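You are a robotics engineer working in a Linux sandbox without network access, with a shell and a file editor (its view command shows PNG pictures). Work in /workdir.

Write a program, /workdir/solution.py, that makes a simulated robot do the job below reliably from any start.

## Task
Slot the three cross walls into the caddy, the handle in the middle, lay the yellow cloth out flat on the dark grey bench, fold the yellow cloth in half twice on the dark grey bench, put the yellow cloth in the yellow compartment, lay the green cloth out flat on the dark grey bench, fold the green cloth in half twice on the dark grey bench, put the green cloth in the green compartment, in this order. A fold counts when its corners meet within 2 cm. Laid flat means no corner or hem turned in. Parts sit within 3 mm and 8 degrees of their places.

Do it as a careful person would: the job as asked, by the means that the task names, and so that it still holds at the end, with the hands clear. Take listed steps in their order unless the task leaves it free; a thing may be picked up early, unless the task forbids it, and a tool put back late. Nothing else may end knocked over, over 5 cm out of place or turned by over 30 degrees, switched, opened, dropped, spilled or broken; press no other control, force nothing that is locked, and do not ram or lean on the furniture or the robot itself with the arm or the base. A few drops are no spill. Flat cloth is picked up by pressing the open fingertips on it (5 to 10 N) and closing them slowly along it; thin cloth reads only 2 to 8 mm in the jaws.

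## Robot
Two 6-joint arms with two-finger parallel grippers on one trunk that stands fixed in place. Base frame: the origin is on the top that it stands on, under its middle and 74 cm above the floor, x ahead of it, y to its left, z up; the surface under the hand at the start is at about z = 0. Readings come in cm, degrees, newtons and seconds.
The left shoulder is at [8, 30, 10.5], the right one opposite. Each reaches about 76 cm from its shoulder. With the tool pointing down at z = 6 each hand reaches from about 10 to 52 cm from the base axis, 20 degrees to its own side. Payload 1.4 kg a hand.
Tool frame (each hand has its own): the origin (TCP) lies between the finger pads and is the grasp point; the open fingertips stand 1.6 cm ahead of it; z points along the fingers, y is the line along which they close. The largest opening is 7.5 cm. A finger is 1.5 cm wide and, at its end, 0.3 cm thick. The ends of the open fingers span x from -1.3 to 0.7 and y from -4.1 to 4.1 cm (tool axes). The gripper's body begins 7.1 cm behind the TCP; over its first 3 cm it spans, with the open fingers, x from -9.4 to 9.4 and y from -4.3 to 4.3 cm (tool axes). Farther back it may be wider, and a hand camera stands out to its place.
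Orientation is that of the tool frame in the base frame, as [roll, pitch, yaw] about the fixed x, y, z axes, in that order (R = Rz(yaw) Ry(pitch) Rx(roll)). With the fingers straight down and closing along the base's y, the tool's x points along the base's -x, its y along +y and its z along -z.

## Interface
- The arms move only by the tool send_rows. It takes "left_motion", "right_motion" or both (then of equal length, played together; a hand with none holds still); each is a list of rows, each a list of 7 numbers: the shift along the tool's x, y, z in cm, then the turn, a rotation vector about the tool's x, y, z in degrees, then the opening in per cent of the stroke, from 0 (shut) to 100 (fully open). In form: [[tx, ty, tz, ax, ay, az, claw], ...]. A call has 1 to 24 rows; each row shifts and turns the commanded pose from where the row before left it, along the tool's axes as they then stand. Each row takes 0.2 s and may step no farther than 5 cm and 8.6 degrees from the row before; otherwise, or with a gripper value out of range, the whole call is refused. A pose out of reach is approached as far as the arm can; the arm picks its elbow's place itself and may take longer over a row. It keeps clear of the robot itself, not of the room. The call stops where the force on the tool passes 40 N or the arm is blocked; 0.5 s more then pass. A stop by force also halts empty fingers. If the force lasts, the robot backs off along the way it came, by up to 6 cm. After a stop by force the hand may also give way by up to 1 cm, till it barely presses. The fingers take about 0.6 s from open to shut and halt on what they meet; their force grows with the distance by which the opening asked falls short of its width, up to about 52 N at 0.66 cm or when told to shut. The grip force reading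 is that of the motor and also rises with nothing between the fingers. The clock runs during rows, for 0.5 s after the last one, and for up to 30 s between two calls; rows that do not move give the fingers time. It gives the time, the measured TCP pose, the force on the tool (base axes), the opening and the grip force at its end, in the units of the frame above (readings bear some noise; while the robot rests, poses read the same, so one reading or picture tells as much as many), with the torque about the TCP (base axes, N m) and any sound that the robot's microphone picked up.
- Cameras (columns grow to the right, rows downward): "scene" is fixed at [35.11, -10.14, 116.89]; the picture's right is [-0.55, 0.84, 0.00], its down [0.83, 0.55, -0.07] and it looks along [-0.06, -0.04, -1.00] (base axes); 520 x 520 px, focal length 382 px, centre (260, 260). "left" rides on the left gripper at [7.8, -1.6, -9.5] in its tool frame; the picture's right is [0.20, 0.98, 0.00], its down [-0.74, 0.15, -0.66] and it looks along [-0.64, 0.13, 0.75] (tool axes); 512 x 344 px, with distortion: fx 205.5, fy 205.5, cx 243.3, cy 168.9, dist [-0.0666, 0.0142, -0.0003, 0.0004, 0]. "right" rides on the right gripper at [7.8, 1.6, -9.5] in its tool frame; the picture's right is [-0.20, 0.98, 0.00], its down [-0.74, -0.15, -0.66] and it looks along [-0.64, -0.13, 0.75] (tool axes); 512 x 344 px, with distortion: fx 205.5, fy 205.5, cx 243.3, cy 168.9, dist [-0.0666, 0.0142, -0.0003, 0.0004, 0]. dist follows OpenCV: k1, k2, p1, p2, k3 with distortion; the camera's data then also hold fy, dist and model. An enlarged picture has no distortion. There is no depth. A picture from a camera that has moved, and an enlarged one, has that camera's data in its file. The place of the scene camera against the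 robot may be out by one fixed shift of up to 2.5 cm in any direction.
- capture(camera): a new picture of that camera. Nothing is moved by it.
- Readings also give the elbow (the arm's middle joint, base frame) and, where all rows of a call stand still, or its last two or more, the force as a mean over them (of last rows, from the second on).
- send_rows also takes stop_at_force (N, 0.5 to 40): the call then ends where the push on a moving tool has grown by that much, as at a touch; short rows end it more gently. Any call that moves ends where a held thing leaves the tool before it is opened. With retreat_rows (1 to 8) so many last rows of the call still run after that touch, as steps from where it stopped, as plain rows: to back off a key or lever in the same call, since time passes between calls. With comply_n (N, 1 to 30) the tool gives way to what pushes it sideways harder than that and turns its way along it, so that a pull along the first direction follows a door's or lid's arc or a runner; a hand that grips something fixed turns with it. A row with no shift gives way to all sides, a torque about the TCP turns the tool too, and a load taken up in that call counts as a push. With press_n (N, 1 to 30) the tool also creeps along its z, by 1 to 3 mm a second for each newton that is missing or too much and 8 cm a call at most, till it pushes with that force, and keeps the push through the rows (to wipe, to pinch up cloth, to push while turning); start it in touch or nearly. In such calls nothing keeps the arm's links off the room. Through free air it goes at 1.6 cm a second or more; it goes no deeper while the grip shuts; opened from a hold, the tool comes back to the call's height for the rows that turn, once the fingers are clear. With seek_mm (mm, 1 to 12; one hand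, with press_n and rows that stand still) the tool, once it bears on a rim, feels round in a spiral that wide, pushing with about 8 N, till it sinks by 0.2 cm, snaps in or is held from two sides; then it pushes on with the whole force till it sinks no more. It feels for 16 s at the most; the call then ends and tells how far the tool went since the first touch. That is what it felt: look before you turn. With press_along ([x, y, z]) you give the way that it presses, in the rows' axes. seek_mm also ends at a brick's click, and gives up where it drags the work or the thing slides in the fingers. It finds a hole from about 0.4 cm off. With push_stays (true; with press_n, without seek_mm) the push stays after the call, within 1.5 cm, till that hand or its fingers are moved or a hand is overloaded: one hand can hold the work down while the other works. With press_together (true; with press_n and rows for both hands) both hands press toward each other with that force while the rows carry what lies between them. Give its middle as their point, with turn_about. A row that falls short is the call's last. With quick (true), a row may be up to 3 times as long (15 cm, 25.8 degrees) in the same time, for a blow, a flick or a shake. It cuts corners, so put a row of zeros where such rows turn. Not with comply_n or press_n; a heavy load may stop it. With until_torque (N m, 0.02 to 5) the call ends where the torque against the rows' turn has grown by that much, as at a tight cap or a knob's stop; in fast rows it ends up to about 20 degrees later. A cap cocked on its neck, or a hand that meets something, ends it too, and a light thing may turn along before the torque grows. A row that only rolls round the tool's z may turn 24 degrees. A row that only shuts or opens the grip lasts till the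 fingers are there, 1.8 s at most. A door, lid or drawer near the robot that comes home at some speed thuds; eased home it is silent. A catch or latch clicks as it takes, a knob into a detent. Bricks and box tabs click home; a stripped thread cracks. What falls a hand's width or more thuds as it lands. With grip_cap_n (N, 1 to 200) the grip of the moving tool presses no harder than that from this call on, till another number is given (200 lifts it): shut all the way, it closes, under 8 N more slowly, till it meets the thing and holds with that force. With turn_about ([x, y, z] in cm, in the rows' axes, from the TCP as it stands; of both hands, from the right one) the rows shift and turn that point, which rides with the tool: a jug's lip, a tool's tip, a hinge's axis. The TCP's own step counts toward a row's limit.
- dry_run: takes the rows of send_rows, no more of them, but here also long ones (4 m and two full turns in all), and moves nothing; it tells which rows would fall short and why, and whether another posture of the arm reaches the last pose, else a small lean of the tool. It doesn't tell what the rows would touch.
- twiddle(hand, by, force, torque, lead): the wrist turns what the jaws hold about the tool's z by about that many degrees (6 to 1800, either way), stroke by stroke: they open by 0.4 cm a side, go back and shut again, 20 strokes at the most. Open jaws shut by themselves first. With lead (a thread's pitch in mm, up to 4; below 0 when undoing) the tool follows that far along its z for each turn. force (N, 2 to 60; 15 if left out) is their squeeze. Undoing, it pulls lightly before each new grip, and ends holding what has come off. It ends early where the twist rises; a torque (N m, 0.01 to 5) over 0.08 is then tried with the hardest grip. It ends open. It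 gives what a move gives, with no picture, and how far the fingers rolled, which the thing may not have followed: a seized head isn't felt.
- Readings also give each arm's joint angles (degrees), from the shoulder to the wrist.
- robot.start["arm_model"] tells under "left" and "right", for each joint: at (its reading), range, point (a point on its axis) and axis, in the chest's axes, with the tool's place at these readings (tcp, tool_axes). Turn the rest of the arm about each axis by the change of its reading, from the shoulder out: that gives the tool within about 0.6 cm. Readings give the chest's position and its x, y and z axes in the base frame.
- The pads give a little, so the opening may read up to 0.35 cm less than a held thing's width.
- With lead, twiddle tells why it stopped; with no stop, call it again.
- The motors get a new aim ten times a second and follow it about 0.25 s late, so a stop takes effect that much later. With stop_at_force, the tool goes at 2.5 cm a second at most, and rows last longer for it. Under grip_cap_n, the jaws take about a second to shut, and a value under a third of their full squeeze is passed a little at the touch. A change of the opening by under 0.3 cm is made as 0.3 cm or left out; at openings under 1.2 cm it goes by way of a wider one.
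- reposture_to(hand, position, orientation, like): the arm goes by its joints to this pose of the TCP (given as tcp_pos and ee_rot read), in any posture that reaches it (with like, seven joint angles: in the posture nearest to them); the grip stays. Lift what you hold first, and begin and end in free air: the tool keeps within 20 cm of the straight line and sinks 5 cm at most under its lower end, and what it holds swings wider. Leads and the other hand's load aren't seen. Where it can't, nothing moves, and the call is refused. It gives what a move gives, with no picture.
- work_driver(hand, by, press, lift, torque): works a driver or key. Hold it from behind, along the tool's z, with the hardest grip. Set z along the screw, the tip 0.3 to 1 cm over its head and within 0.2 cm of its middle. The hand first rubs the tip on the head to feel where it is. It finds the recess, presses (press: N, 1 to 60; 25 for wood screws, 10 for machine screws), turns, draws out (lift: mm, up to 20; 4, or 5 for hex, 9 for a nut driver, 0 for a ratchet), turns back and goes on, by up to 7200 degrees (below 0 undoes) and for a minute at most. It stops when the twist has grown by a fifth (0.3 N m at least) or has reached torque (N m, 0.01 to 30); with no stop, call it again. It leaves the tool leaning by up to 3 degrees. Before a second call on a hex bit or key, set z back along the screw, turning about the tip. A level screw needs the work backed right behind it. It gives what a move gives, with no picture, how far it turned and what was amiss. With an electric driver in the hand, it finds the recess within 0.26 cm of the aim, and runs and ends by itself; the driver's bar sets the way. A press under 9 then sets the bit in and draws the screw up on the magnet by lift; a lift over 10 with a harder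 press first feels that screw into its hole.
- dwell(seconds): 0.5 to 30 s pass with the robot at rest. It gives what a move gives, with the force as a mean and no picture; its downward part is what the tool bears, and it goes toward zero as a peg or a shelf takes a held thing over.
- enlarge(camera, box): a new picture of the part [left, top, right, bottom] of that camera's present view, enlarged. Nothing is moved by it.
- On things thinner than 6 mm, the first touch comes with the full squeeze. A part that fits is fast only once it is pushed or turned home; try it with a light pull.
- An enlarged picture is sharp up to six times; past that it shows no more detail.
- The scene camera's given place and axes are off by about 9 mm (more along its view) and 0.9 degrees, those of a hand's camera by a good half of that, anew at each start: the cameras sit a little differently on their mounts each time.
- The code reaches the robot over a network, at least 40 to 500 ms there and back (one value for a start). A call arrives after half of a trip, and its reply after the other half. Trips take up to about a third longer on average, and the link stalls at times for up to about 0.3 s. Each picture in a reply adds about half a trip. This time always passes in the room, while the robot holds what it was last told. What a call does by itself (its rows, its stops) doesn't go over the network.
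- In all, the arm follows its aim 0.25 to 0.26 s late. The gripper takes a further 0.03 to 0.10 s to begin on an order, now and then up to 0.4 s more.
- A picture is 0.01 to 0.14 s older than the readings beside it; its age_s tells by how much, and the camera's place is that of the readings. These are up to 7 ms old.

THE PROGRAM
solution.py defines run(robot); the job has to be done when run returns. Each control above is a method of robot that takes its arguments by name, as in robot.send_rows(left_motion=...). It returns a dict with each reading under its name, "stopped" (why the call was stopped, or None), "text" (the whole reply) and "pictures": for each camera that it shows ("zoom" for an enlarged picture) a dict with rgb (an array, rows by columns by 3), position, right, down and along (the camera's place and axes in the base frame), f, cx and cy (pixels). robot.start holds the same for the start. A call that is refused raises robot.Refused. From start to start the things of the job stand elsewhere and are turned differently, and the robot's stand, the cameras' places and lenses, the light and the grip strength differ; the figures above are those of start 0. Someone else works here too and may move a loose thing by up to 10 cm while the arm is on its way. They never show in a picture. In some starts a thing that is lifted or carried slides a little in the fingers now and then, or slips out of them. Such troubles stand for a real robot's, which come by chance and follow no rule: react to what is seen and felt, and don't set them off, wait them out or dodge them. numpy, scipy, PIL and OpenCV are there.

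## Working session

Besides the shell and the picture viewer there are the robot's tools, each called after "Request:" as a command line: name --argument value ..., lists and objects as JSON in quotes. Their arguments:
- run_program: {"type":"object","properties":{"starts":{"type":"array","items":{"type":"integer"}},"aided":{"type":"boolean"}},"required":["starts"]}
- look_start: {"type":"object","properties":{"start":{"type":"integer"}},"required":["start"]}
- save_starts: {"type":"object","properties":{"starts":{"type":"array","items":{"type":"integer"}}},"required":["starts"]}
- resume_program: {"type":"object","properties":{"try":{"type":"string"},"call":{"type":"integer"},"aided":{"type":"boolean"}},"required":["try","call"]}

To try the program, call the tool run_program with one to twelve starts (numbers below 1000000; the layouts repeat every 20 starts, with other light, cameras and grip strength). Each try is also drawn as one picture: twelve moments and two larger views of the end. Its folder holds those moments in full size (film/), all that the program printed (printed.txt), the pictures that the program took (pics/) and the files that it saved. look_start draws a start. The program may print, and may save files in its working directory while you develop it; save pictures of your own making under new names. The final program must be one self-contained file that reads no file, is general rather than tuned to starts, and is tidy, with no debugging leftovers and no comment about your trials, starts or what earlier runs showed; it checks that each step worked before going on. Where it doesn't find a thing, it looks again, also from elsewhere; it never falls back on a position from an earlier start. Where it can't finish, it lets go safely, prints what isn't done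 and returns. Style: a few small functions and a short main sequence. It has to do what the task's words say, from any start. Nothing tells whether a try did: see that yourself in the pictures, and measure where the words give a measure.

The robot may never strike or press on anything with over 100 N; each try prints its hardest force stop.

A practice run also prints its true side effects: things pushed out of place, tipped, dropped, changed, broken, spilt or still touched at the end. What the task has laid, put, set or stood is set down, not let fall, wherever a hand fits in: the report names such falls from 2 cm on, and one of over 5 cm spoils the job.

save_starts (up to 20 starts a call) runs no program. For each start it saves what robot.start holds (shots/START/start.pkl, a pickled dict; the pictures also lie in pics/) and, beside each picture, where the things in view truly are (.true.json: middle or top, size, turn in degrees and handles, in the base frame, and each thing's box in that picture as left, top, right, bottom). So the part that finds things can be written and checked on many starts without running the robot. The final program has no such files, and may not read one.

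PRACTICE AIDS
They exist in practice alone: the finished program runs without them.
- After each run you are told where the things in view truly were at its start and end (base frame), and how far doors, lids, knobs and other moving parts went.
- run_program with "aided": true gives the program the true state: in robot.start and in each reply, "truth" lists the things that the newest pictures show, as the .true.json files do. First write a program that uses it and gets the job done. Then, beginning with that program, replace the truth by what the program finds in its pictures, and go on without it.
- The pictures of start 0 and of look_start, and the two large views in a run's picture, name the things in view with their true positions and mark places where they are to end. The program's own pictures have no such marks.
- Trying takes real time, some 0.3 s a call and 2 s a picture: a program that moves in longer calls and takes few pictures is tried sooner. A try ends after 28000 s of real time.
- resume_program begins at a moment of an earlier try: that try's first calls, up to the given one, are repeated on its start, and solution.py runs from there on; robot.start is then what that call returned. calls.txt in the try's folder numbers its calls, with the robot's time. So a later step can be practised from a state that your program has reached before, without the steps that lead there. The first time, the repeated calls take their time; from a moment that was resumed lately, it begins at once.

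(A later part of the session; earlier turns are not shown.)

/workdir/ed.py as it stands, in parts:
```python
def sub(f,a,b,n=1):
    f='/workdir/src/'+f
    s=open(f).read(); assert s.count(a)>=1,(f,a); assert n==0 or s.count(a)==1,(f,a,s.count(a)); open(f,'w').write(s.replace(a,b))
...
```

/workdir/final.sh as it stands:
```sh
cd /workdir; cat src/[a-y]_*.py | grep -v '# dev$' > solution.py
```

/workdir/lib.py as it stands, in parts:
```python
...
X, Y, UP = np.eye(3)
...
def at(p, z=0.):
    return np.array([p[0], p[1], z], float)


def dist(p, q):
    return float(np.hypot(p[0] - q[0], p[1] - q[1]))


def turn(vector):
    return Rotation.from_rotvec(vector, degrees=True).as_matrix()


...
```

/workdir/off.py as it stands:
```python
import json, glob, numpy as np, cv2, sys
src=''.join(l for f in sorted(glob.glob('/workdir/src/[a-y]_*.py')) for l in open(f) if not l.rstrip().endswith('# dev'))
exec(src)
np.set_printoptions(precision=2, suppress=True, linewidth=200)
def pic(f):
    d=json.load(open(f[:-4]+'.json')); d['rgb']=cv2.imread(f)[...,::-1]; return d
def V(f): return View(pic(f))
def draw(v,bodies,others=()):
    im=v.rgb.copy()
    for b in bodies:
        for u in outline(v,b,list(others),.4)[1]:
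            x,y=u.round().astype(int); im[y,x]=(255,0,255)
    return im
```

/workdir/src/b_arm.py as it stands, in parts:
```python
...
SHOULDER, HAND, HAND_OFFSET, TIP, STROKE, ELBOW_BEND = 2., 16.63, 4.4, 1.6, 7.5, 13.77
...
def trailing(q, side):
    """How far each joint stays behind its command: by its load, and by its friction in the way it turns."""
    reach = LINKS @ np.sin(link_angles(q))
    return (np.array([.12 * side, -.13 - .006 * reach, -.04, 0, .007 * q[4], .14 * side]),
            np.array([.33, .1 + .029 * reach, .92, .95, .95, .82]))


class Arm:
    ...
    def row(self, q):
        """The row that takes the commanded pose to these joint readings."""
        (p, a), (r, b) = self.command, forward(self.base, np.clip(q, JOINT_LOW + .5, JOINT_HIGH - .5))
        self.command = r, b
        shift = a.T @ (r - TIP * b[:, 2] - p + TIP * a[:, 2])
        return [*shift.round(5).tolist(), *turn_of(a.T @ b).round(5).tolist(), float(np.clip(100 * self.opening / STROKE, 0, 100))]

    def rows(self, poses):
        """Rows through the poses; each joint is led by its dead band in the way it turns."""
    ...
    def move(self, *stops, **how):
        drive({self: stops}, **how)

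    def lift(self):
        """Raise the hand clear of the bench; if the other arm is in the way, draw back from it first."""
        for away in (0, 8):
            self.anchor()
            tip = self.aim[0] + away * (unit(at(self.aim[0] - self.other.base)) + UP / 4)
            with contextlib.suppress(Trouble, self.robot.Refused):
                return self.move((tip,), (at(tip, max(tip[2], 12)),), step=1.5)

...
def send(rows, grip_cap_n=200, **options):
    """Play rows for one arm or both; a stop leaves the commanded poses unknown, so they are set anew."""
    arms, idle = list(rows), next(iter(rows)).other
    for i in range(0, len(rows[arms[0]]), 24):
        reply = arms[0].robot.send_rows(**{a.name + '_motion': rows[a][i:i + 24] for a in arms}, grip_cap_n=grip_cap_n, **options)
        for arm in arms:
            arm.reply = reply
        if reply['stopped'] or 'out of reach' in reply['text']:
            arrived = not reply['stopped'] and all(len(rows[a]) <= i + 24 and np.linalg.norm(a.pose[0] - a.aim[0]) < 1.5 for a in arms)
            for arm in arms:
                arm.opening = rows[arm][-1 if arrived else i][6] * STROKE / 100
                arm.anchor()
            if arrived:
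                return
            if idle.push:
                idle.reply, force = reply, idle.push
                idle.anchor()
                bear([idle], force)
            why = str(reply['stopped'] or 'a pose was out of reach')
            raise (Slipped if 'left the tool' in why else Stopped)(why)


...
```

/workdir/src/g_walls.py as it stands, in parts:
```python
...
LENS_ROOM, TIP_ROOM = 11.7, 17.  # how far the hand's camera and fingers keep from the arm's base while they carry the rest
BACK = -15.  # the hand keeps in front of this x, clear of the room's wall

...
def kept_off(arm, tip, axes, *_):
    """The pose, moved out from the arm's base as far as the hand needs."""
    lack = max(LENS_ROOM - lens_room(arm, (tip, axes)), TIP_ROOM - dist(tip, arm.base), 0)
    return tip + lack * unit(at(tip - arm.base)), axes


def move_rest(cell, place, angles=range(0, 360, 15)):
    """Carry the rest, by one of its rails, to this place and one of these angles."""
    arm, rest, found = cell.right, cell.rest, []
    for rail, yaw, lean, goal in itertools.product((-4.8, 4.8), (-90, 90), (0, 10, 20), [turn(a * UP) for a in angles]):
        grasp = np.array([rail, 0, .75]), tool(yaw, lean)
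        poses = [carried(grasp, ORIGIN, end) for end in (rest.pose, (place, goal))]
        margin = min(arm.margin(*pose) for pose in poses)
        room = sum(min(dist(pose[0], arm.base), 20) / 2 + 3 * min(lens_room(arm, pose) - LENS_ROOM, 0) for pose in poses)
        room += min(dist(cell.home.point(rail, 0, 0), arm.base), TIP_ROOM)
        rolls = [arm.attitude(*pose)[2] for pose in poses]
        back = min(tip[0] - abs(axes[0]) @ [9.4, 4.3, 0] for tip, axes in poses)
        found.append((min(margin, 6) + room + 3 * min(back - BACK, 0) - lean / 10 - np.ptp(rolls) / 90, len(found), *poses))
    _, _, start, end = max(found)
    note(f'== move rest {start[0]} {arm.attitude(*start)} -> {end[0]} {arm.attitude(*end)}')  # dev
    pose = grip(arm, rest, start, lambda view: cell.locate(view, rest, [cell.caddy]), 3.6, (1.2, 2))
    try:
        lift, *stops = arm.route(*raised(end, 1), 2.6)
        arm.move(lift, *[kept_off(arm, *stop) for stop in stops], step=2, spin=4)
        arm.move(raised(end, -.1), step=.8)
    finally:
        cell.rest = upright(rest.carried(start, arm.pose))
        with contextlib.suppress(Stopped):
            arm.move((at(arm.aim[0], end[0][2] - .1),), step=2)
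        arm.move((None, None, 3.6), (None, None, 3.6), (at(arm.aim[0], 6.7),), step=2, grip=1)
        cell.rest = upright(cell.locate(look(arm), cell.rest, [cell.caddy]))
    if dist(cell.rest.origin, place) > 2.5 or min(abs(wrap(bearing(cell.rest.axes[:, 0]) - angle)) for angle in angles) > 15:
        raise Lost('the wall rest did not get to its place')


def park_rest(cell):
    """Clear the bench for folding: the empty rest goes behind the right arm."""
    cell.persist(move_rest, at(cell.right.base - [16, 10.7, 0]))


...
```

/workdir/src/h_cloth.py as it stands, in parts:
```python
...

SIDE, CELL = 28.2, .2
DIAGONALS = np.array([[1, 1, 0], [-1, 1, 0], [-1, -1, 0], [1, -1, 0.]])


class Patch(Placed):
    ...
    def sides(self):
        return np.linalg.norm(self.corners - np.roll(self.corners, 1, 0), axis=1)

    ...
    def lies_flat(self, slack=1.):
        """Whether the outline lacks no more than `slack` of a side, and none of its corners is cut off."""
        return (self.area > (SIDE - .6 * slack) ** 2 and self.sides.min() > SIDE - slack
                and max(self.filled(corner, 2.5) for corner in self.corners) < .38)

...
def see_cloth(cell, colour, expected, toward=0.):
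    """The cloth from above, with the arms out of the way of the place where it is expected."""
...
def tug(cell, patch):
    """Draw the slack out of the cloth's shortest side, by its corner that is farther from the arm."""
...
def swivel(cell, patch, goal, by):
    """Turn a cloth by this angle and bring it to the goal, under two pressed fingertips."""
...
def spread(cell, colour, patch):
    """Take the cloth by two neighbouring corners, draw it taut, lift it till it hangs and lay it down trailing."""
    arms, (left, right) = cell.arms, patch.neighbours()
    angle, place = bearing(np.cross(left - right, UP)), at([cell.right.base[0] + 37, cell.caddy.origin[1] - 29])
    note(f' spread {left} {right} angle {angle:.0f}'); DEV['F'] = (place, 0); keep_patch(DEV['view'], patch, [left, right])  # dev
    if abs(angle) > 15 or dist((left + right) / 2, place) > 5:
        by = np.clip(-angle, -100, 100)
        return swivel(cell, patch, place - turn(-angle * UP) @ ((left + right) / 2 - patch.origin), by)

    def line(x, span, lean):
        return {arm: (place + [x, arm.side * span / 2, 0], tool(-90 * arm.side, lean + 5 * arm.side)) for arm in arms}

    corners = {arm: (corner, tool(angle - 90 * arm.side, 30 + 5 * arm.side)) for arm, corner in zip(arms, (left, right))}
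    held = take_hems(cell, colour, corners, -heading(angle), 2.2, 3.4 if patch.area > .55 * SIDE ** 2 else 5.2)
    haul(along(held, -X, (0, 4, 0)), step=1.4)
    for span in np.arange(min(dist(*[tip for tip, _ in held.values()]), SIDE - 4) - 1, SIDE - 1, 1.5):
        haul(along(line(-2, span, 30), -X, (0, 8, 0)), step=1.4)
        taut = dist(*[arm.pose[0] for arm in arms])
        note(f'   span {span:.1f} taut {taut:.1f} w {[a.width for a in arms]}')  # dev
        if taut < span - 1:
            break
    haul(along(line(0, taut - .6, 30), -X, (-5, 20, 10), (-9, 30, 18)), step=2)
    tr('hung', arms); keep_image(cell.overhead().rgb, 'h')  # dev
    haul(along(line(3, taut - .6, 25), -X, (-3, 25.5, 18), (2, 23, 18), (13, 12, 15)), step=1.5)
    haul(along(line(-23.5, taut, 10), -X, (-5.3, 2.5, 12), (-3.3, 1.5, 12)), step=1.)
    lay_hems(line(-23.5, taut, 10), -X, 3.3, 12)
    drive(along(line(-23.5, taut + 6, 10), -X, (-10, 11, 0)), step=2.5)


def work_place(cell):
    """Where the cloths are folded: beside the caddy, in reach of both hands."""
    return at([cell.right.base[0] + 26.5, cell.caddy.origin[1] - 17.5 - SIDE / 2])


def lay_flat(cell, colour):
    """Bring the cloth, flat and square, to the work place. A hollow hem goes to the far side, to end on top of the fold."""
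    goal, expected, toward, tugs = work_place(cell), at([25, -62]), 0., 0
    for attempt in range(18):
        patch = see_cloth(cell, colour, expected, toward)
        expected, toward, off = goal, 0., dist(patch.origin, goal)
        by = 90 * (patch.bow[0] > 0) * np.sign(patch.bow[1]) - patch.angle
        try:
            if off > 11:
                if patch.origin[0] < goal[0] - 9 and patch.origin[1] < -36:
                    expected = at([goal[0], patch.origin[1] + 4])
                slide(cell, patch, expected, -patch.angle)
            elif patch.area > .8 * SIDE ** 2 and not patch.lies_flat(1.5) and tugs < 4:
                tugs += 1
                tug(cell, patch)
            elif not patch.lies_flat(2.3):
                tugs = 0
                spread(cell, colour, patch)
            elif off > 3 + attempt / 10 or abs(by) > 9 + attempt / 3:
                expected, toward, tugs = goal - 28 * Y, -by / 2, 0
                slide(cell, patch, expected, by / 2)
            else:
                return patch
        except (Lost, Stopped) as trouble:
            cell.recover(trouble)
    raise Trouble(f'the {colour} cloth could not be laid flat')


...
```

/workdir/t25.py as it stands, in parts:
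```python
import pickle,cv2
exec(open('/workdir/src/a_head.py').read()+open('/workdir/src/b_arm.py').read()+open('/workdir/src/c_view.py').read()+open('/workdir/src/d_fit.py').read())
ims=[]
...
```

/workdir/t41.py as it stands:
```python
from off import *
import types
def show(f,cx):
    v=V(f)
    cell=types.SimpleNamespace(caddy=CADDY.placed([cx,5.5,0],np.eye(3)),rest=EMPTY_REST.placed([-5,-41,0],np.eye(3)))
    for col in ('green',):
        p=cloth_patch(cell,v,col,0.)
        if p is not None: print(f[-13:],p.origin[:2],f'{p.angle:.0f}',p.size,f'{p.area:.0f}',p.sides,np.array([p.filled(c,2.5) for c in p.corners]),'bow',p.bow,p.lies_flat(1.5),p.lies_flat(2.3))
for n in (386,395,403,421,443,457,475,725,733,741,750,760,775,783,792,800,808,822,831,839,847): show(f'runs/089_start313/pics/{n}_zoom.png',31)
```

View /workdir/m1.png

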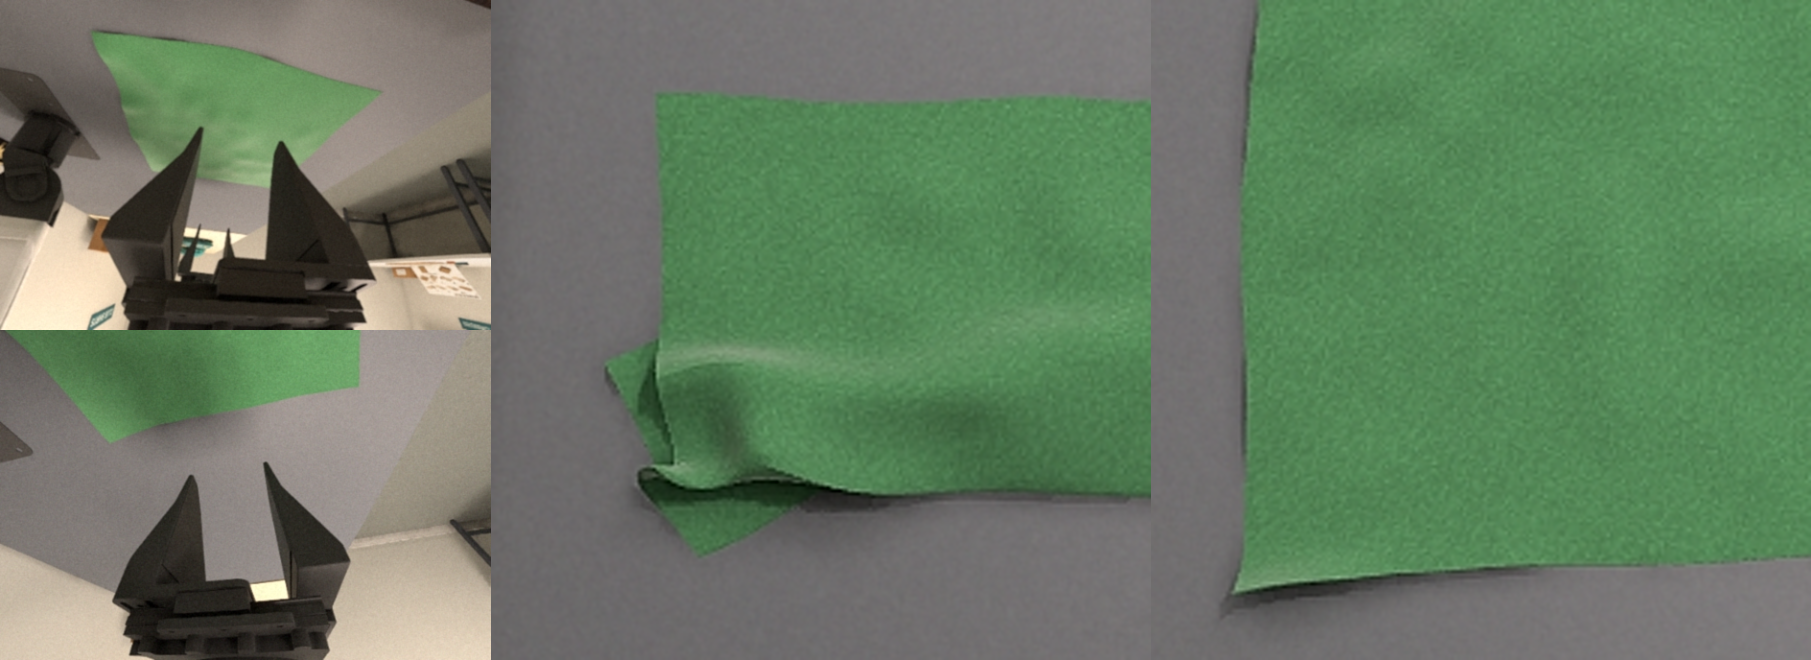

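```bash
cd /workdir; PYTHONPATH=. python3 - <<'E'
from ed import *
sub('b_arm.py',"                arm.opening = rows[arm][-1 if arrived else i][6] * STROKE / 100\n","""                openings = [row[6] * STROKE / 100 for row in rows[arm][i:i + 24]]
                arm.opening = openings[-1] if arrived else min(openings, key=lambda opening: abs(opening - arm.width))
""")
sub('b_arm.py',"    def lift(self):\n",'''    def release(self, opening):
        """Open the fingers while the hand stands still."""
        self.opening = opening
        send({self: [[0] * 6 + [100 * opening / STROKE]]})

    def lift(self):
''')
sub('g_walls.py',"        arm.move((None, None, 3.6), (None, None, 3.6), (at(arm.aim[0], 6.7),), step=2, grip=1)\n","""        arm.release(3.6)
        arm.move(kept_off(arm, at(arm.aim[0], 6.7), arm.aim[1]), step=2)
""")
sub('g_walls.py',"[16, 10.7, 0]","[17, 12, 0]")
sub('g_walls.py',"BACK = -15.","BACK = -16.")
sub('h_cloth.py','''    """Take the cloth by two neighbouring corners, draw it taut, lift it till it hangs and lay it down trailing."""''','''    """Take the cloth by two neighbouring corners, draw it taut, lift it till it hangs and lay it down trailing.
    Tells whether it did: corners that lie awkwardly are only brought round."""''')
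sub('h_cloth.py','''        return swivel(cell, patch, place - turn(-angle * UP) @ ((left + right) / 2 - patch.origin), by)
''','''        swivel(cell, patch, place - turn(-angle * UP) @ ((left + right) / 2 - patch.origin), by)
        return False
''')
sub('h_cloth.py','''-X, (-10, 11, 0)), step=2.5)
''','''-X, (-10, 11, 0)), step=2.5)
    return True
''')
sub('h_cloth.py','''    goal, expected, toward, tugs = work_place(cell), at([25, -62]), 0., 0
    for attempt in range(18):
        patch = see_cloth(cell, colour, expected, toward)
        expected, toward, off = goal, 0., dist(patch.origin, goal)
''','''    goal, expected, toward = work_place(cell), at([25, -62]), 0.
    tugs, slack, untugged = 0, 1.5, 0.
    for attempt in range(24):
        patch = see_cloth(cell, colour, expected, toward)
        if patch.sides.sum() < untugged + .6:  # what a tug does not draw out is a crease
            slack = min(slack + .4, CREASED)
        expected, toward, untugged, off = goal, 0., 0., dist(patch.origin, goal)
''')
sub('h_cloth.py','''not patch.lies_flat(1.5) and tugs < 4:
                tugs += 1
                tug(cell, patch)
            elif not patch.lies_flat(2.3):
                tugs = 0
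                spread(cell, colour, patch)
''','''not patch.lies_flat(slack) and tugs < 4:
                tugs, untugged = tugs + 1, patch.sides.sum()
                tug(cell, patch)
            elif not patch.lies_flat(CREASED):
                tugs = 0 if spread(cell, colour, patch) else tugs
''')
sub('h_cloth.py',"SIDE, CELL = 28.2, .2\n","SIDE, CELL = 28.2, .2\nCREASED = 2.3  # the most by which creases shorten a side of a cloth that lies flat\n")
E
python3 t40.py; sed -n '/^def lay_flat/,/^def check_fold/p' src/h_cloth.py; grep -n "except Slipped" -A4 src/*.py | head -40; bash mk.sh e43.py; (timeout 100 env SKIP=0 SP=28.4 python3 mockc.py 700 0 | tail -8 | cut -c1-200)
```

```text
(23.1, -24) 127 ['start r 30.8 roll 76 end r 19.2 roll 3', 'start r 18.9 roll 3 end r 22.7 roll 76'] [ 23.1 -24.    0. ]
(30.7, -18.9) 127 ['start r 22.4 roll -106 end r 17.0 roll -85', 'start r 14.5 roll -85 end r 22.4 roll -106'] [ 30.7 -18.9   0. ]
(24.7, -14.3) 86 ['start r 21.2 roll -37 end r 19.2 roll 3', 'start r 18.9 roll 3 end r 21.2 roll -37'] [ 24.7 -14.3   0. ]
(21.5, -15) 113 ['start r 26.1 roll 107 end r 19.2 roll 3', 'start r 18.9 roll 3 end r 26.1 roll 107'] [ 21.5 -15.    0. ]
(29.1, -21.5) 57 ['start r 22.1 roll -27 end r 19.2 roll 3', 'start r 18.9 roll 3 end r 22.1 roll -27'] [ 29.1 -21.5   0. ]
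(20.9, -14.6) 65 ['start r 20.4 roll -6 end r 19.2 roll 3', 'start r 18.9 roll 3 end r 20.4 roll -6'] [ 20.9 -14.6   0. ]
(33.2, -16.3) 98 ['start r 26.0 roll -68 end r 17.0 roll -65', 'start r 14.8 roll -65 end r 26.0 roll -68'] [ 33.2 -16.3   0. ]
(23.1, -24) 127 ['start r 22.7 roll 76 end r 19.2 roll 3', 'start r 18.9 roll 3 end r 22.7 roll 76'] [ 23.1 -24.    0. ]
(20, -20) 90 ['start r 21.3 roll 118 end r 19.2 roll 3', 'start r 18.9 roll 3 end r 21.3 roll 118'] [ 20. -20.   0.]
def lay_flat(cell, colour):
    """Bring the cloth, flat and square, to the work place. A hollow hem goes to the far side, to end on top of the fold."""
    goal, expected, toward = work_place(cell), at([25, -62]), 0.
    tugs, slack, untugged = 0, 1.5, 0.
    for attempt in range(24):
        patch = see_cloth(cell, colour, expected, toward)
        if patch.sides.sum() < untugged + .6:  # what a tug does not draw out is a crease
            slack = min(slack + .4, CREASED)
        expected, toward, untugged, off = goal, 0., 0., dist(patch.origin, goal)
        by = 90 * (patch.bow[0] > 0) * np.sign(patch.bow[1]) - patch.angle
        try:
            if off > 11:
                if patch.origin[0] < goal[0] - 9 and patch.origin[1] < -36:
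                    expected = at([goal[0], patch.origin[1] + 4])
                slide(cell, patch, expected, -patch.angle)
            elif patch.area > .8 * SIDE ** 2 and not patch.lies_flat(slack) and tugs < 4:
                tugs, untugged = tugs + 1, patch.sides.sum()
                tug(cell, patch)
            elif not patch.lies_flat(CREASED):
                tugs = 0 if spread(cell, colour, patch) else tugs
            elif off > 3 + attempt / 10 or abs(by) > 9 + attempt / 3:
                expected, toward, tugs = goal - 28 * Y, -by / 2, 0
                slide(cell, patch, expected, by / 2)
            else:
                return patch
        except (Lost, Stopped) as trouble:
            cell.recover(trouble)
    raise Trouble(f'the {colour} cloth could not be laid flat')


def check_fold(patch, size):
src/g_walls.py:116:    except Slipped:
src/g_walls.py-117-        arm.move((None, None, WALL_OPENING), (), grip=1.5)
src/g_walls.py-118-        grip(arm, stand, carried(ORIGIN, gripped.pose, stand.pose), lambda view: cell.locate(view, stand, [cell.caddy, cell.rest]),
src/g_walls.py-119-             WALL_OPENING, WALL_WIDTHS)
src/g_walls.py-120-        return gripped
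--
src/h_cloth.py:163:            except Slipped:
src/h_cloth.py-164-                for arm in spots:
src/h_cloth.py-165-                    arm.opening = min(arm.opening, arm.width)
src/h_cloth.py-166-                bear(spots, force)
src/h_cloth.py-167-                stages = stages[-1:]
--
src/h_cloth.py:209:        except Slipped:
src/h_cloth.py-210-            arm, stops = next(iter(plans.items()))
src/h_cloth.py-211-            nearest = int(np.argmin([np.linalg.norm(stop[0] - arm.aim[0]) for stop in stops]))
src/h_cloth.py-212-            plans = {arm: stops[nearest:] for arm, stops in plans.items()}
src/h_cloth.py-213-        if min(arm.width for arm in plans) < HELD:
## yellow_in call 294 t=478.4
## green_flat call 387 t=662.2
## green_once call 403 t=705.6
## green_twice call 428 t=751.6
## green_in call 527 t=937.2
== move rest [ -6.47 -44.41   0.75] [-0.    0.   -9.97] -> [ 22.3  -14.16   0.75] [ -0.     0.   -30.38]
## end call 636 t=1157.0
```

```bash
cd /workdir; ls src; cat t40.py; grep -n "def move_rest" -A90 src/*.py | head -220
```

```text
a_head.py
b_arm.py
c_view.py
d_fit.py
e_calibrate.py
f_cell.py
g_walls.py
h_cloth.py
i_main.py
z_dev.py
from off import *
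import pickle,glob
class R:
    Refused=RuntimeError
    def __init__(s,st): s.start=st
    def reposture_to(s,**k): raise RuntimeError
st=pickle.load(open(sorted(glob.glob('shots/*/start.pkl'))[0],'rb'))
cell=Cell(R(st)); arm=cell.right
class Done(Exception): pass
import off
G=move_rest.__globals__
def fake_grip(arm,holder,pose,*a):
    arm.aim=pose; DEVS['start']=pose; return pose
G['grip']=fake_grip; DEVS={}
def fake_send(rows,**o):
    DEVS.setdefault('rows',[]).append(len(rows[arm]))
G['send']=fake_send
Arm.pose=property(lambda s:s.aim if hasattr(s,'aim') else s.true(s.reading))
G['look']=lambda a:None
cell.locate=lambda v,b,o:b
for c,yaw,moved in [((23.1,-24),127,((30,-19.5),130)),((30.7,-18.9),127,None),((24.7,-14.3),86,None),((21.5,-15),113,None),((29.1,-21.5),57,None),((20.9,-14.6),65,None),((33.2,-16.3),98,None),((23.1,-24),127,None),((20,-20),90,None)]:
    cell.home=cell.rest=EMPTY_REST.placed(at(c),turn((yaw-90)*UP))
    if moved: cell.rest=EMPTY_REST.placed(at(moved[0]),turn((moved[1]-90)*UP))
    out=[]
    for place,ang in ((at(arm.base-[16,10.7,0]),range(0,360,15)),(at(c),[yaw-90])):
        move_rest(cell,place,ang); s=DEVS['start']
        out.append(f"start r {dist(s[0],arm.base):.1f} roll {arm.attitude(*s)[2]:.0f} end r {dist(arm.aim[0],arm.base):.1f} roll {arm.attitude(*arm.aim)[2]:.0f}")
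    print(c,yaw,out,cell.rest.origin)
src/g_walls.py:252:def move_rest(cell, place, angles=range(0, 360, 15)):
src/g_walls.py-253-    """Carry the rest, by one of its rails, to this place and one of these angles."""
src/g_walls.py-254-    arm, rest, found = cell.right, cell.rest, []
src/g_walls.py-255-    for rail, yaw, lean, goal in itertools.product((-4.8, 4.8), (-90, 90), (0, 10, 20), [turn(a * UP) for a in angles]):
src/g_walls.py-256-        grasp = np.array([rail, 0, .75]), tool(yaw, lean)
src/g_walls.py-257-        poses = [carried(grasp, ORIGIN, end) for end in (rest.pose, (place, goal))]
src/g_walls.py-258-        margin = min(arm.margin(*pose) for pose in poses)
src/g_walls.py-259-        room = sum(min(dist(pose[0], arm.base), 20) / 2 + 3 * min(lens_room(arm, pose) - LENS_ROOM, 0) for pose in poses)
src/g_walls.py-260-        room += min(dist(cell.home.point(rail, 0, 0), arm.base), TIP_ROOM)
src/g_walls.py-261-        rolls = [arm.attitude(*pose)[2] for pose in poses]
src/g_walls.py-262-        back = min(tip[0] - abs(axes[0]) @ [9.4, 4.3, 0] for tip, axes in poses)
src/g_walls.py-263-        found.append((min(margin, 6) + room + 3 * min(back - BACK, 0) - lean / 10 - np.ptp(rolls) / 90, len(found), *poses))
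src/g_walls.py-264-    _, _, start, end = max(found)
src/g_walls.py-265-    note(f'== move rest {start[0]} {arm.attitude(*start)} -> {end[0]} {arm.attitude(*end)}')  # dev
src/g_walls.py-266-    pose = grip(arm, rest, start, lambda view: cell.locate(view, rest, [cell.caddy]), 3.6, (1.2, 2))
src/g_walls.py-267-    try:
src/g_walls.py-268-        lift, *stops = arm.route(*raised(end, 1), 2.6)
src/g_walls.py-269-        arm.move(lift, *[kept_off(arm, *stop) for stop in stops], step=2, spin=4)
src/g_walls.py-270-        arm.move(raised(end, -.1), step=.8)
src/g_walls.py-271-    finally:
src/g_walls.py-272-        cell.rest = upright(rest.carried(start, arm.pose))
src/g_walls.py-273-        with contextlib.suppress(Stopped):
src/g_walls.py-274-            arm.move((at(arm.aim[0], end[0][2] - .1),), step=2)
src/g_walls.py-275-        arm.release(3.6)
src/g_walls.py-276-        arm.move(kept_off(arm, at(arm.aim[0], 6.7), arm.aim[1]), step=2)
src/g_walls.py-277-        cell.rest = upright(cell.locate(look(arm), cell.rest, [cell.caddy]))
src/g_walls.py-278-    if dist(cell.rest.origin, place) > 2.5 or min(abs(wrap(bearing(cell.rest.axes[:, 0]) - angle)) for angle in angles) > 15:
src/g_walls.py-279-        raise Lost('the wall rest did not get to its place')
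src/g_walls.py-280-
src/g_walls.py-281-
src/g_walls.py-282-def park_rest(cell):
src/g_walls.py-283-    """Clear the bench for folding: the empty rest goes behind the right arm."""
src/g_walls.py-284-    cell.persist(move_rest, at(cell.right.base - [17, 12, 0]))
src/g_walls.py-285-
src/g_walls.py-286-
src/g_walls.py-287-def return_rest(cell):
src/g_walls.py-288-    cell.persist(move_rest, at(cell.home.origin), [bearing(cell.home.axes[:, 0])])
```

```bash
cd /workdir; sed -i 's/\[16,10.7,0\]/[17,12,0]/' t40.py; python3 t40.py 2>&1 | cut -c1-220; grep -n "LENS_ROOM\|BACK\b\|TIP_ROOM" src/*.py; grep -n "def lens_room" -A22 src/*.py; grep -n "def kept_off" -A22 src/*.py; diff <(grep -A32 "def move_rest" old/tidy2.py) <(grep -A32 "def move_rest" solution.py)
```

```text
(23.1, -24) 127 ['start r 30.8 roll 76 end r 19.6 roll -12', 'start r 19.3 roll -12 end r 22.7 roll 76'] [ 23.1 -24.    0. ]
(30.7, -18.9) 127 ['start r 22.4 roll -106 end r 17.0 roll -83', 'start r 16.0 roll -83 end r 22.4 roll -106'] [ 30.7 -18.9   0. ]
(24.7, -14.3) 86 ['start r 21.2 roll -37 end r 19.6 roll -12', 'start r 19.3 roll -12 end r 21.2 roll -37'] [ 24.7 -14.3   0. ]
(21.5, -15) 113 ['start r 26.1 roll 107 end r 19.6 roll -12', 'start r 19.3 roll -12 end r 26.1 roll 107'] [ 21.5 -15.    0. ]
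(29.1, -21.5) 57 ['start r 22.1 roll -27 end r 19.6 roll -12', 'start r 19.3 roll -12 end r 22.1 roll -27'] [ 29.1 -21.5   0. ]
(20.9, -14.6) 65 ['start r 20.4 roll -6 end r 19.6 roll -12', 'start r 19.3 roll -12 end r 20.4 roll -6'] [ 20.9 -14.6   0. ]
(33.2, -16.3) 98 ['start r 26.0 roll -68 end r 17.0 roll -64', 'start r 16.4 roll -64 end r 26.0 roll -68'] [ 33.2 -16.3   0. ]
(23.1, -24) 127 ['start r 22.7 roll 76 end r 19.6 roll -12', 'start r 19.3 roll -12 end r 22.7 roll 76'] [ 23.1 -24.    0. ]
(20, -20) 90 ['start r 21.3 roll 118 end r 19.6 roll -12', 'start r 19.3 roll -12 end r 21.3 roll 118'] [ 20. -20.   0.]
src/g_walls.py:6:LENS_ROOM, TIP_ROOM = 11.7, 17.  # how far the hand's camera and fingers keep from the arm's base while they carry the rest
src/g_walls.py:7:BACK = -16.  # the hand keeps in front of this x, clear of the room's wall
src/g_walls.py:248:    lack = max(LENS_ROOM - lens_room(arm, (tip, axes)), TIP_ROOM - dist(tip, arm.base), 0)
src/g_walls.py:259:        room = sum(min(dist(pose[0], arm.base), 20) / 2 + 3 * min(lens_room(arm, pose) - LENS_ROOM, 0) for pose in poses)
src/g_walls.py:260:        room += min(dist(cell.home.point(rail, 0, 0), arm.base), TIP_ROOM)
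src/g_walls.py:263:        found.append((min(margin, 6) + room + 3 * min(back - BACK, 0) - lean / 10 - np.ptp(rolls) / 90, len(found), *poses))
src/g_walls.py:241:def lens_room(arm, pose):
src/g_walls.py-242-    """How far the hand's camera is from the arm's base at this pose."""
src/g_walls.py-243-    return dist(arm.eye.carried(ORIGIN, pose).origin, arm.base)
src/g_walls.py-244-
src/g_walls.py-245-
src/g_walls.py-246-def kept_off(arm, tip, axes, *_):
src/g_walls.py-247-    """The pose, moved out from the arm's base as far as the hand needs."""
src/g_walls.py-248-    lack = max(LENS_ROOM - lens_room(arm, (tip, axes)), TIP_ROOM - dist(tip, arm.base), 0)
src/g_walls.py-249-    return tip + lack * unit(at(tip - arm.base)), axes
src/g_walls.py-250-
src/g_walls.py-251-
src/g_walls.py-252-def move_rest(cell, place, angles=range(0, 360, 15)):
src/g_walls.py-253-    """Carry the rest, by one of its rails, to this place and one of these angles."""
src/g_walls.py-254-    arm, rest, found = cell.right, cell.rest, []
src/g_walls.py-255-    for rail, yaw, lean, goal in itertools.product((-4.8, 4.8), (-90, 90), (0, 10, 20), [turn(a * UP) for a in angles]):
src/g_walls.py-256-        grasp = np.array([rail, 0, .75]), tool(yaw, lean)
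src/g_walls.py-257-        poses = [carried(grasp, ORIGIN, end) for end in (rest.pose, (place, goal))]
src/g_walls.py-258-        margin = min(arm.margin(*pose) for pose in poses)
src/g_walls.py-259-        room = sum(min(dist(pose[0], arm.base), 20) / 2 + 3 * min(lens_room(arm, pose) - LENS_ROOM, 0) for pose in poses)
src/g_walls.py-260-        room += min(dist(cell.home.point(rail, 0, 0), arm.base), TIP_ROOM)
src/g_walls.py-261-        rolls = [arm.attitude(*pose)[2] for pose in poses]
src/g_walls.py-262-        back = min(tip[0] - abs(axes[0]) @ [9.4, 4.3, 0] for tip, axes in poses)
src/g_walls.py-263-        found.append((min(margin, 6) + room + 3 * min(back - BACK, 0) - lean / 10 - np.ptp(rolls) / 90, len(found), *poses))
src/g_walls.py:246:def kept_off(arm, tip, axes, *_):
src/g_walls.py-247-    """The pose, moved out from the arm's base as far as the hand needs."""
src/g_walls.py-248-    lack = max(LENS_ROOM - lens_room(arm, (tip, axes)), TIP_ROOM - dist(tip, arm.base), 0)
src/g_walls.py-249-    return tip + lack * unit(at(tip - arm.base)), axes
src/g_walls.py-250-
src/g_walls.py-251-
src/g_walls.py-252-def move_rest(cell, place, angles=range(0, 360, 15)):
src/g_walls.py-253-    """Carry the rest, by one of its rails, to this place and one of these angles."""
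src/g_walls.py-254-    arm, rest, found = cell.right, cell.rest, []
src/g_walls.py-255-    for rail, yaw, lean, goal in itertools.product((-4.8, 4.8), (-90, 90), (0, 10, 20), [turn(a * UP) for a in angles]):
src/g_walls.py-256-        grasp = np.array([rail, 0, .75]), tool(yaw, lean)
src/g_walls.py-257-        poses = [carried(grasp, ORIGIN, end) for end in (rest.pose, (place, goal))]
src/g_walls.py-258-        margin = min(arm.margin(*pose) for pose in poses)
src/g_walls.py-259-        room = sum(min(dist(pose[0], arm.base), 20) / 2 + 3 * min(lens_room(arm, pose) - LENS_ROOM, 0) for pose in poses)
src/g_walls.py-260-        room += min(dist(cell.home.point(rail, 0, 0), arm.base), TIP_ROOM)
src/g_walls.py-261-        rolls = [arm.attitude(*pose)[2] for pose in poses]
src/g_walls.py-262-        back = min(tip[0] - abs(axes[0]) @ [9.4, 4.3, 0] for tip, axes in poses)
src/g_walls.py-263-        found.append((min(margin, 6) + room + 3 * min(back - BACK, 0) - lean / 10 - np.ptp(rolls) / 90, len(found), *poses))
src/g_walls.py-264-    _, _, start, end = max(found)
src/g_walls.py-265-    note(f'== move rest {start[0]} {arm.attitude(*start)} -> {end[0]} {arm.attitude(*end)}')  # dev
src/g_walls.py-266-    pose = grip(arm, rest, start, lambda view: cell.locate(view, rest, [cell.caddy]), 3.6, (1.2, 2))
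src/g_walls.py-267-    try:
src/g_walls.py-268-        lift, *stops = arm.route(*raised(end, 1), 2.6)
13a14
>     note(f'== move rest {start[0]} {arm.attitude(*start)} -> {end[0]} {arm.attitude(*end)}')  # dev
23c24,25
<         arm.move((None, None, 3.6), (None, None, 3.6), (at(arm.aim[0], 6.7),), step=2, grip=1)
---
>         arm.release(3.6)
>         arm.move(kept_off(arm, at(arm.aim[0], 6.7), arm.aim[1]), step=2)
31,33c33
<     cell.persist(move_rest, at(cell.right.base - [16, 10.7, 0]))
< 
< 
---
>     cell.persist(move_rest, at(cell.right.base - [17, 12, 0]))
```

```bash
cd /workdir; grep -n "^BACK" old/tidy2.py; for B in -14 -14.5 -15 -15.5; do for P in "16,10.7,0" "16,12.5,0" "17,12,0" "15.5,13.5,0"; do echo "== $B $P"; sed "s/\[17,12,0\]/[$P]/; s/^G\['look'\]/G['BACK']=$B\nG['look']/" t40.py > t41.py; python3 t41.py 2>&1 | sed "s/.*\['start r [0-9.]* roll [-0-9]* \(end r [0-9.]* roll [-0-9]*\)', '\(start r [0-9.]* roll [-0-9]*\).*/\1 | \2/" | sort | uniq -c; done; done
```

```text
853:BACK = -15.  # the hand keeps in front of this x, clear of the room's wall
== -14 16,10.7,0
      9 end r 17.0 roll -65 | start r 14.8 roll -65
== -14 16,12.5,0
      9 end r 17.0 roll -60 | start r 16.0 roll -60
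== -14 17,12,0
      9 end r 17.0 roll -64 | start r 16.4 roll -64
== -14 15.5,13.5,0
      9 end r 19.5 roll -6 | start r 19.5 roll -6
== -14.5 16,10.7,0
      8 end r 17.0 roll -65 | start r 14.8 roll -65
      1 end r 17.0 roll -85 | start r 14.5 roll -85
== -14.5 16,12.5,0
      5 end r 17.0 roll -60 | start r 16.0 roll -60
      4 end r 19.6 roll -8 | start r 19.0 roll -8
== -14.5 17,12,0
      9 end r 17.0 roll -64 | start r 16.4 roll -64
== -14.5 15.5,13.5,0
      9 end r 19.5 roll -6 | start r 19.5 roll -6
== -15 16,10.7,0
      8 end r 17.0 roll -65 | start r 14.8 roll -65
      1 end r 17.0 roll -85 | start r 14.5 roll -85
== -15 16,12.5,0
      5 end r 17.0 roll -60 | start r 16.0 roll -60
      4 end r 19.6 roll -8 | start r 19.0 roll -8
== -15 17,12,0
      5 end r 17.0 roll -64 | start r 16.4 roll -64
      4 end r 19.6 roll -12 | start r 19.3 roll -12
== -15 15.5,13.5,0
      9 end r 19.5 roll -6 | start r 19.5 roll -6
== -15.5 16,10.7,0
      8 end r 17.0 roll -65 | start r 14.8 roll -65
      1 end r 17.0 roll -85 | start r 14.5 roll -85
== -15.5 16,12.5,0
      5 end r 17.0 roll -60 | start r 16.0 roll -60
      4 end r 19.6 roll -8 | start r 19.0 roll -8
== -15.5 17,12,0
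      1 end r 17.0 roll -64 | start r 16.4 roll -64
      1 end r 17.0 roll -83 | start r 16.0 roll -83
      7 end r 19.6 roll -12 | start r 19.3 roll -12
== -15.5 15.5,13.5,0
      9 end r 19.5 roll -6 | start r 19.5 roll -6
```

```bash
cd /workdir; sed -i 's/^BACK = -16\./BACK = -14.5/' src/g_walls.py; bash mk.sh e43.py; python3 t40.py | cut -c1-200; SKIP=0 SP=28.4 timeout 200 python3 mockc.py 700 0 2>&1 | tail -5; bash final.sh; python3 lint.py; cp -r src old/src24; cp solution.py old/tidy3.py; diff old/tidy2.py solution.py; wc solution.py
```

```text
(23.1, -24) 127 ['start r 30.8 roll 76 end r 17.0 roll -64', 'start r 16.4 roll -64 end r 22.7 roll 76'] [ 23.1 -24.    0. ]
(30.7, -18.9) 127 ['start r 22.4 roll -106 end r 17.0 roll -64', 'start r 16.4 roll -64 end r 22.4 roll -106'] [ 30.7 -18.9   0. ]
(24.7, -14.3) 86 ['start r 21.2 roll -37 end r 17.0 roll -64', 'start r 16.4 roll -64 end r 21.2 roll -37'] [ 24.7 -14.3   0. ]
(21.5, -15) 113 ['start r 17.2 roll -63 end r 17.0 roll -64', 'start r 16.4 roll -64 end r 17.2 roll -63'] [ 21.5 -15.    0. ]
(29.1, -21.5) 57 ['start r 22.1 roll -27 end r 17.0 roll -64', 'start r 16.4 roll -64 end r 22.1 roll -27'] [ 29.1 -21.5   0. ]
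(20.9, -14.6) 65 ['start r 20.4 roll -6 end r 17.0 roll -64', 'start r 16.4 roll -64 end r 20.4 roll -6'] [ 20.9 -14.6   0. ]
(33.2, -16.3) 98 ['start r 26.0 roll -68 end r 17.0 roll -64', 'start r 16.4 roll -64 end r 26.0 roll -68'] [ 33.2 -16.3   0. ]
(23.1, -24) 127 ['start r 22.7 roll 76 end r 17.0 roll -64', 'start r 16.4 roll -64 end r 22.7 roll 76'] [ 23.1 -24.    0. ]
(20, -20) 90 ['start r 21.3 roll 118 end r 17.0 roll -64', 'start r 16.4 roll -64 end r 21.3 roll 118'] [ 20. -20.   0.]
## green_twice call 427 t=747.6
## green_in call 526 t=933.2
== move rest [ -6.04 -41.     0.75] [ -0.     0.   -62.11] -> [ 22.3  -14.16   0.75] [ -0.     0.   -30.38]
## end call 634 t=1148.8

UNDEFINED side in top
UNDEFINED x in top
UNDEFINED z in top
UNDEFINED end in top
UNDEFINED a in top
UNDEFINED b in top
unused globals []
lines 1664 longest 136 dev []
248a249,253
>     def release(self, opening):
>         """Open the fingers while the hand stands still."""
>         self.opening = opening
>         send({self: [[0] * 6 + [100 * opening / STROKE]]})
> 
280c285,286
<                 arm.opening = rows[arm][-1 if arrived else i][6] * STROKE / 100
---
>                 openings = [row[6] * STROKE / 100 for row in rows[arm][i:i + 24]]
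>                 arm.opening = openings[-1] if arrived else min(openings, key=lambda opening: abs(opening - arm.width))
853c859
< BACK = -15.  # the hand keeps in front of this x, clear of the room's wall
---
> BACK = -14.5  # the hand keeps in front of this x, clear of the room's wall
1104c1110,1111
<         arm.move((None, None, 3.6), (None, None, 3.6), (at(arm.aim[0], 6.7),), step=2, grip=1)
---
>         arm.release(3.6)
>         arm.move(kept_off(arm, at(arm.aim[0], 6.7), arm.aim[1]), step=2)
1112c1119
<     cell.persist(move_rest, at(cell.right.base - [16, 10.7, 0]))
---
>     cell.persist(move_rest, at(cell.right.base - [17, 12, 0]))
1121a1129
> CREASED = 2.3  # the most by which creases shorten a side of a cloth that lies flat
1412c1420,1421
<     """Take the cloth by two neighbouring corners, draw it taut, lift it till it hangs and lay it down trailing."""
---
>     """Take the cloth by two neighbouring corners, draw it taut, lift it till it hangs and lay it down trailing.
>     Tells whether it did: corners that lie awkwardly are only brought round."""
1417c1426,1427
<         return swivel(cell, patch, place - turn(-angle * UP) @ ((left + right) / 2 - patch.origin), by)
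---
>         swivel(cell, patch, place - turn(-angle * UP) @ ((left + right) / 2 - patch.origin), by)
>         return False
1434a1445
>     return True
1444,1445c1455,1457
<     goal, expected, toward, tugs = work_place(cell), at([25, -62]), 0., 0
<     for attempt in range(18):
---
>     goal, expected, toward = work_place(cell), at([25, -62]), 0.
>     tugs, slack, untugged = 0, 1.5, 0.
>     for attempt in range(24):
1447c1459,1461
<         expected, toward, off = goal, 0., dist(patch.origin, goal)
---
>         if patch.sides.sum() < untugged + .6:  # what a tug does not draw out is a crease
>             slack = min(slack + .4, CREASED)
>         expected, toward, untugged, off = goal, 0., 0., dist(patch.origin, goal)
1454,1455c1468,1469
<             elif patch.area > .8 * SIDE ** 2 and not patch.lies_flat(1.5) and tugs < 4:
<                 tugs += 1
---
>             elif patch.area > .8 * SIDE ** 2 and not patch.lies_flat(slack) and tugs < 4:
>                 tugs, untugged = tugs + 1, patch.sides.sum()
1457,1459c1471,1472
<             elif not patch.lies_flat(2.3):
<                 tugs = 0
<                 spread(cell, colour, patch)
---
>             elif not patch.lies_flat(CREASED):
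>                 tugs = 0 if spread(cell, colour, patch) else tugs
 1664 10641 82178 solution.py
```

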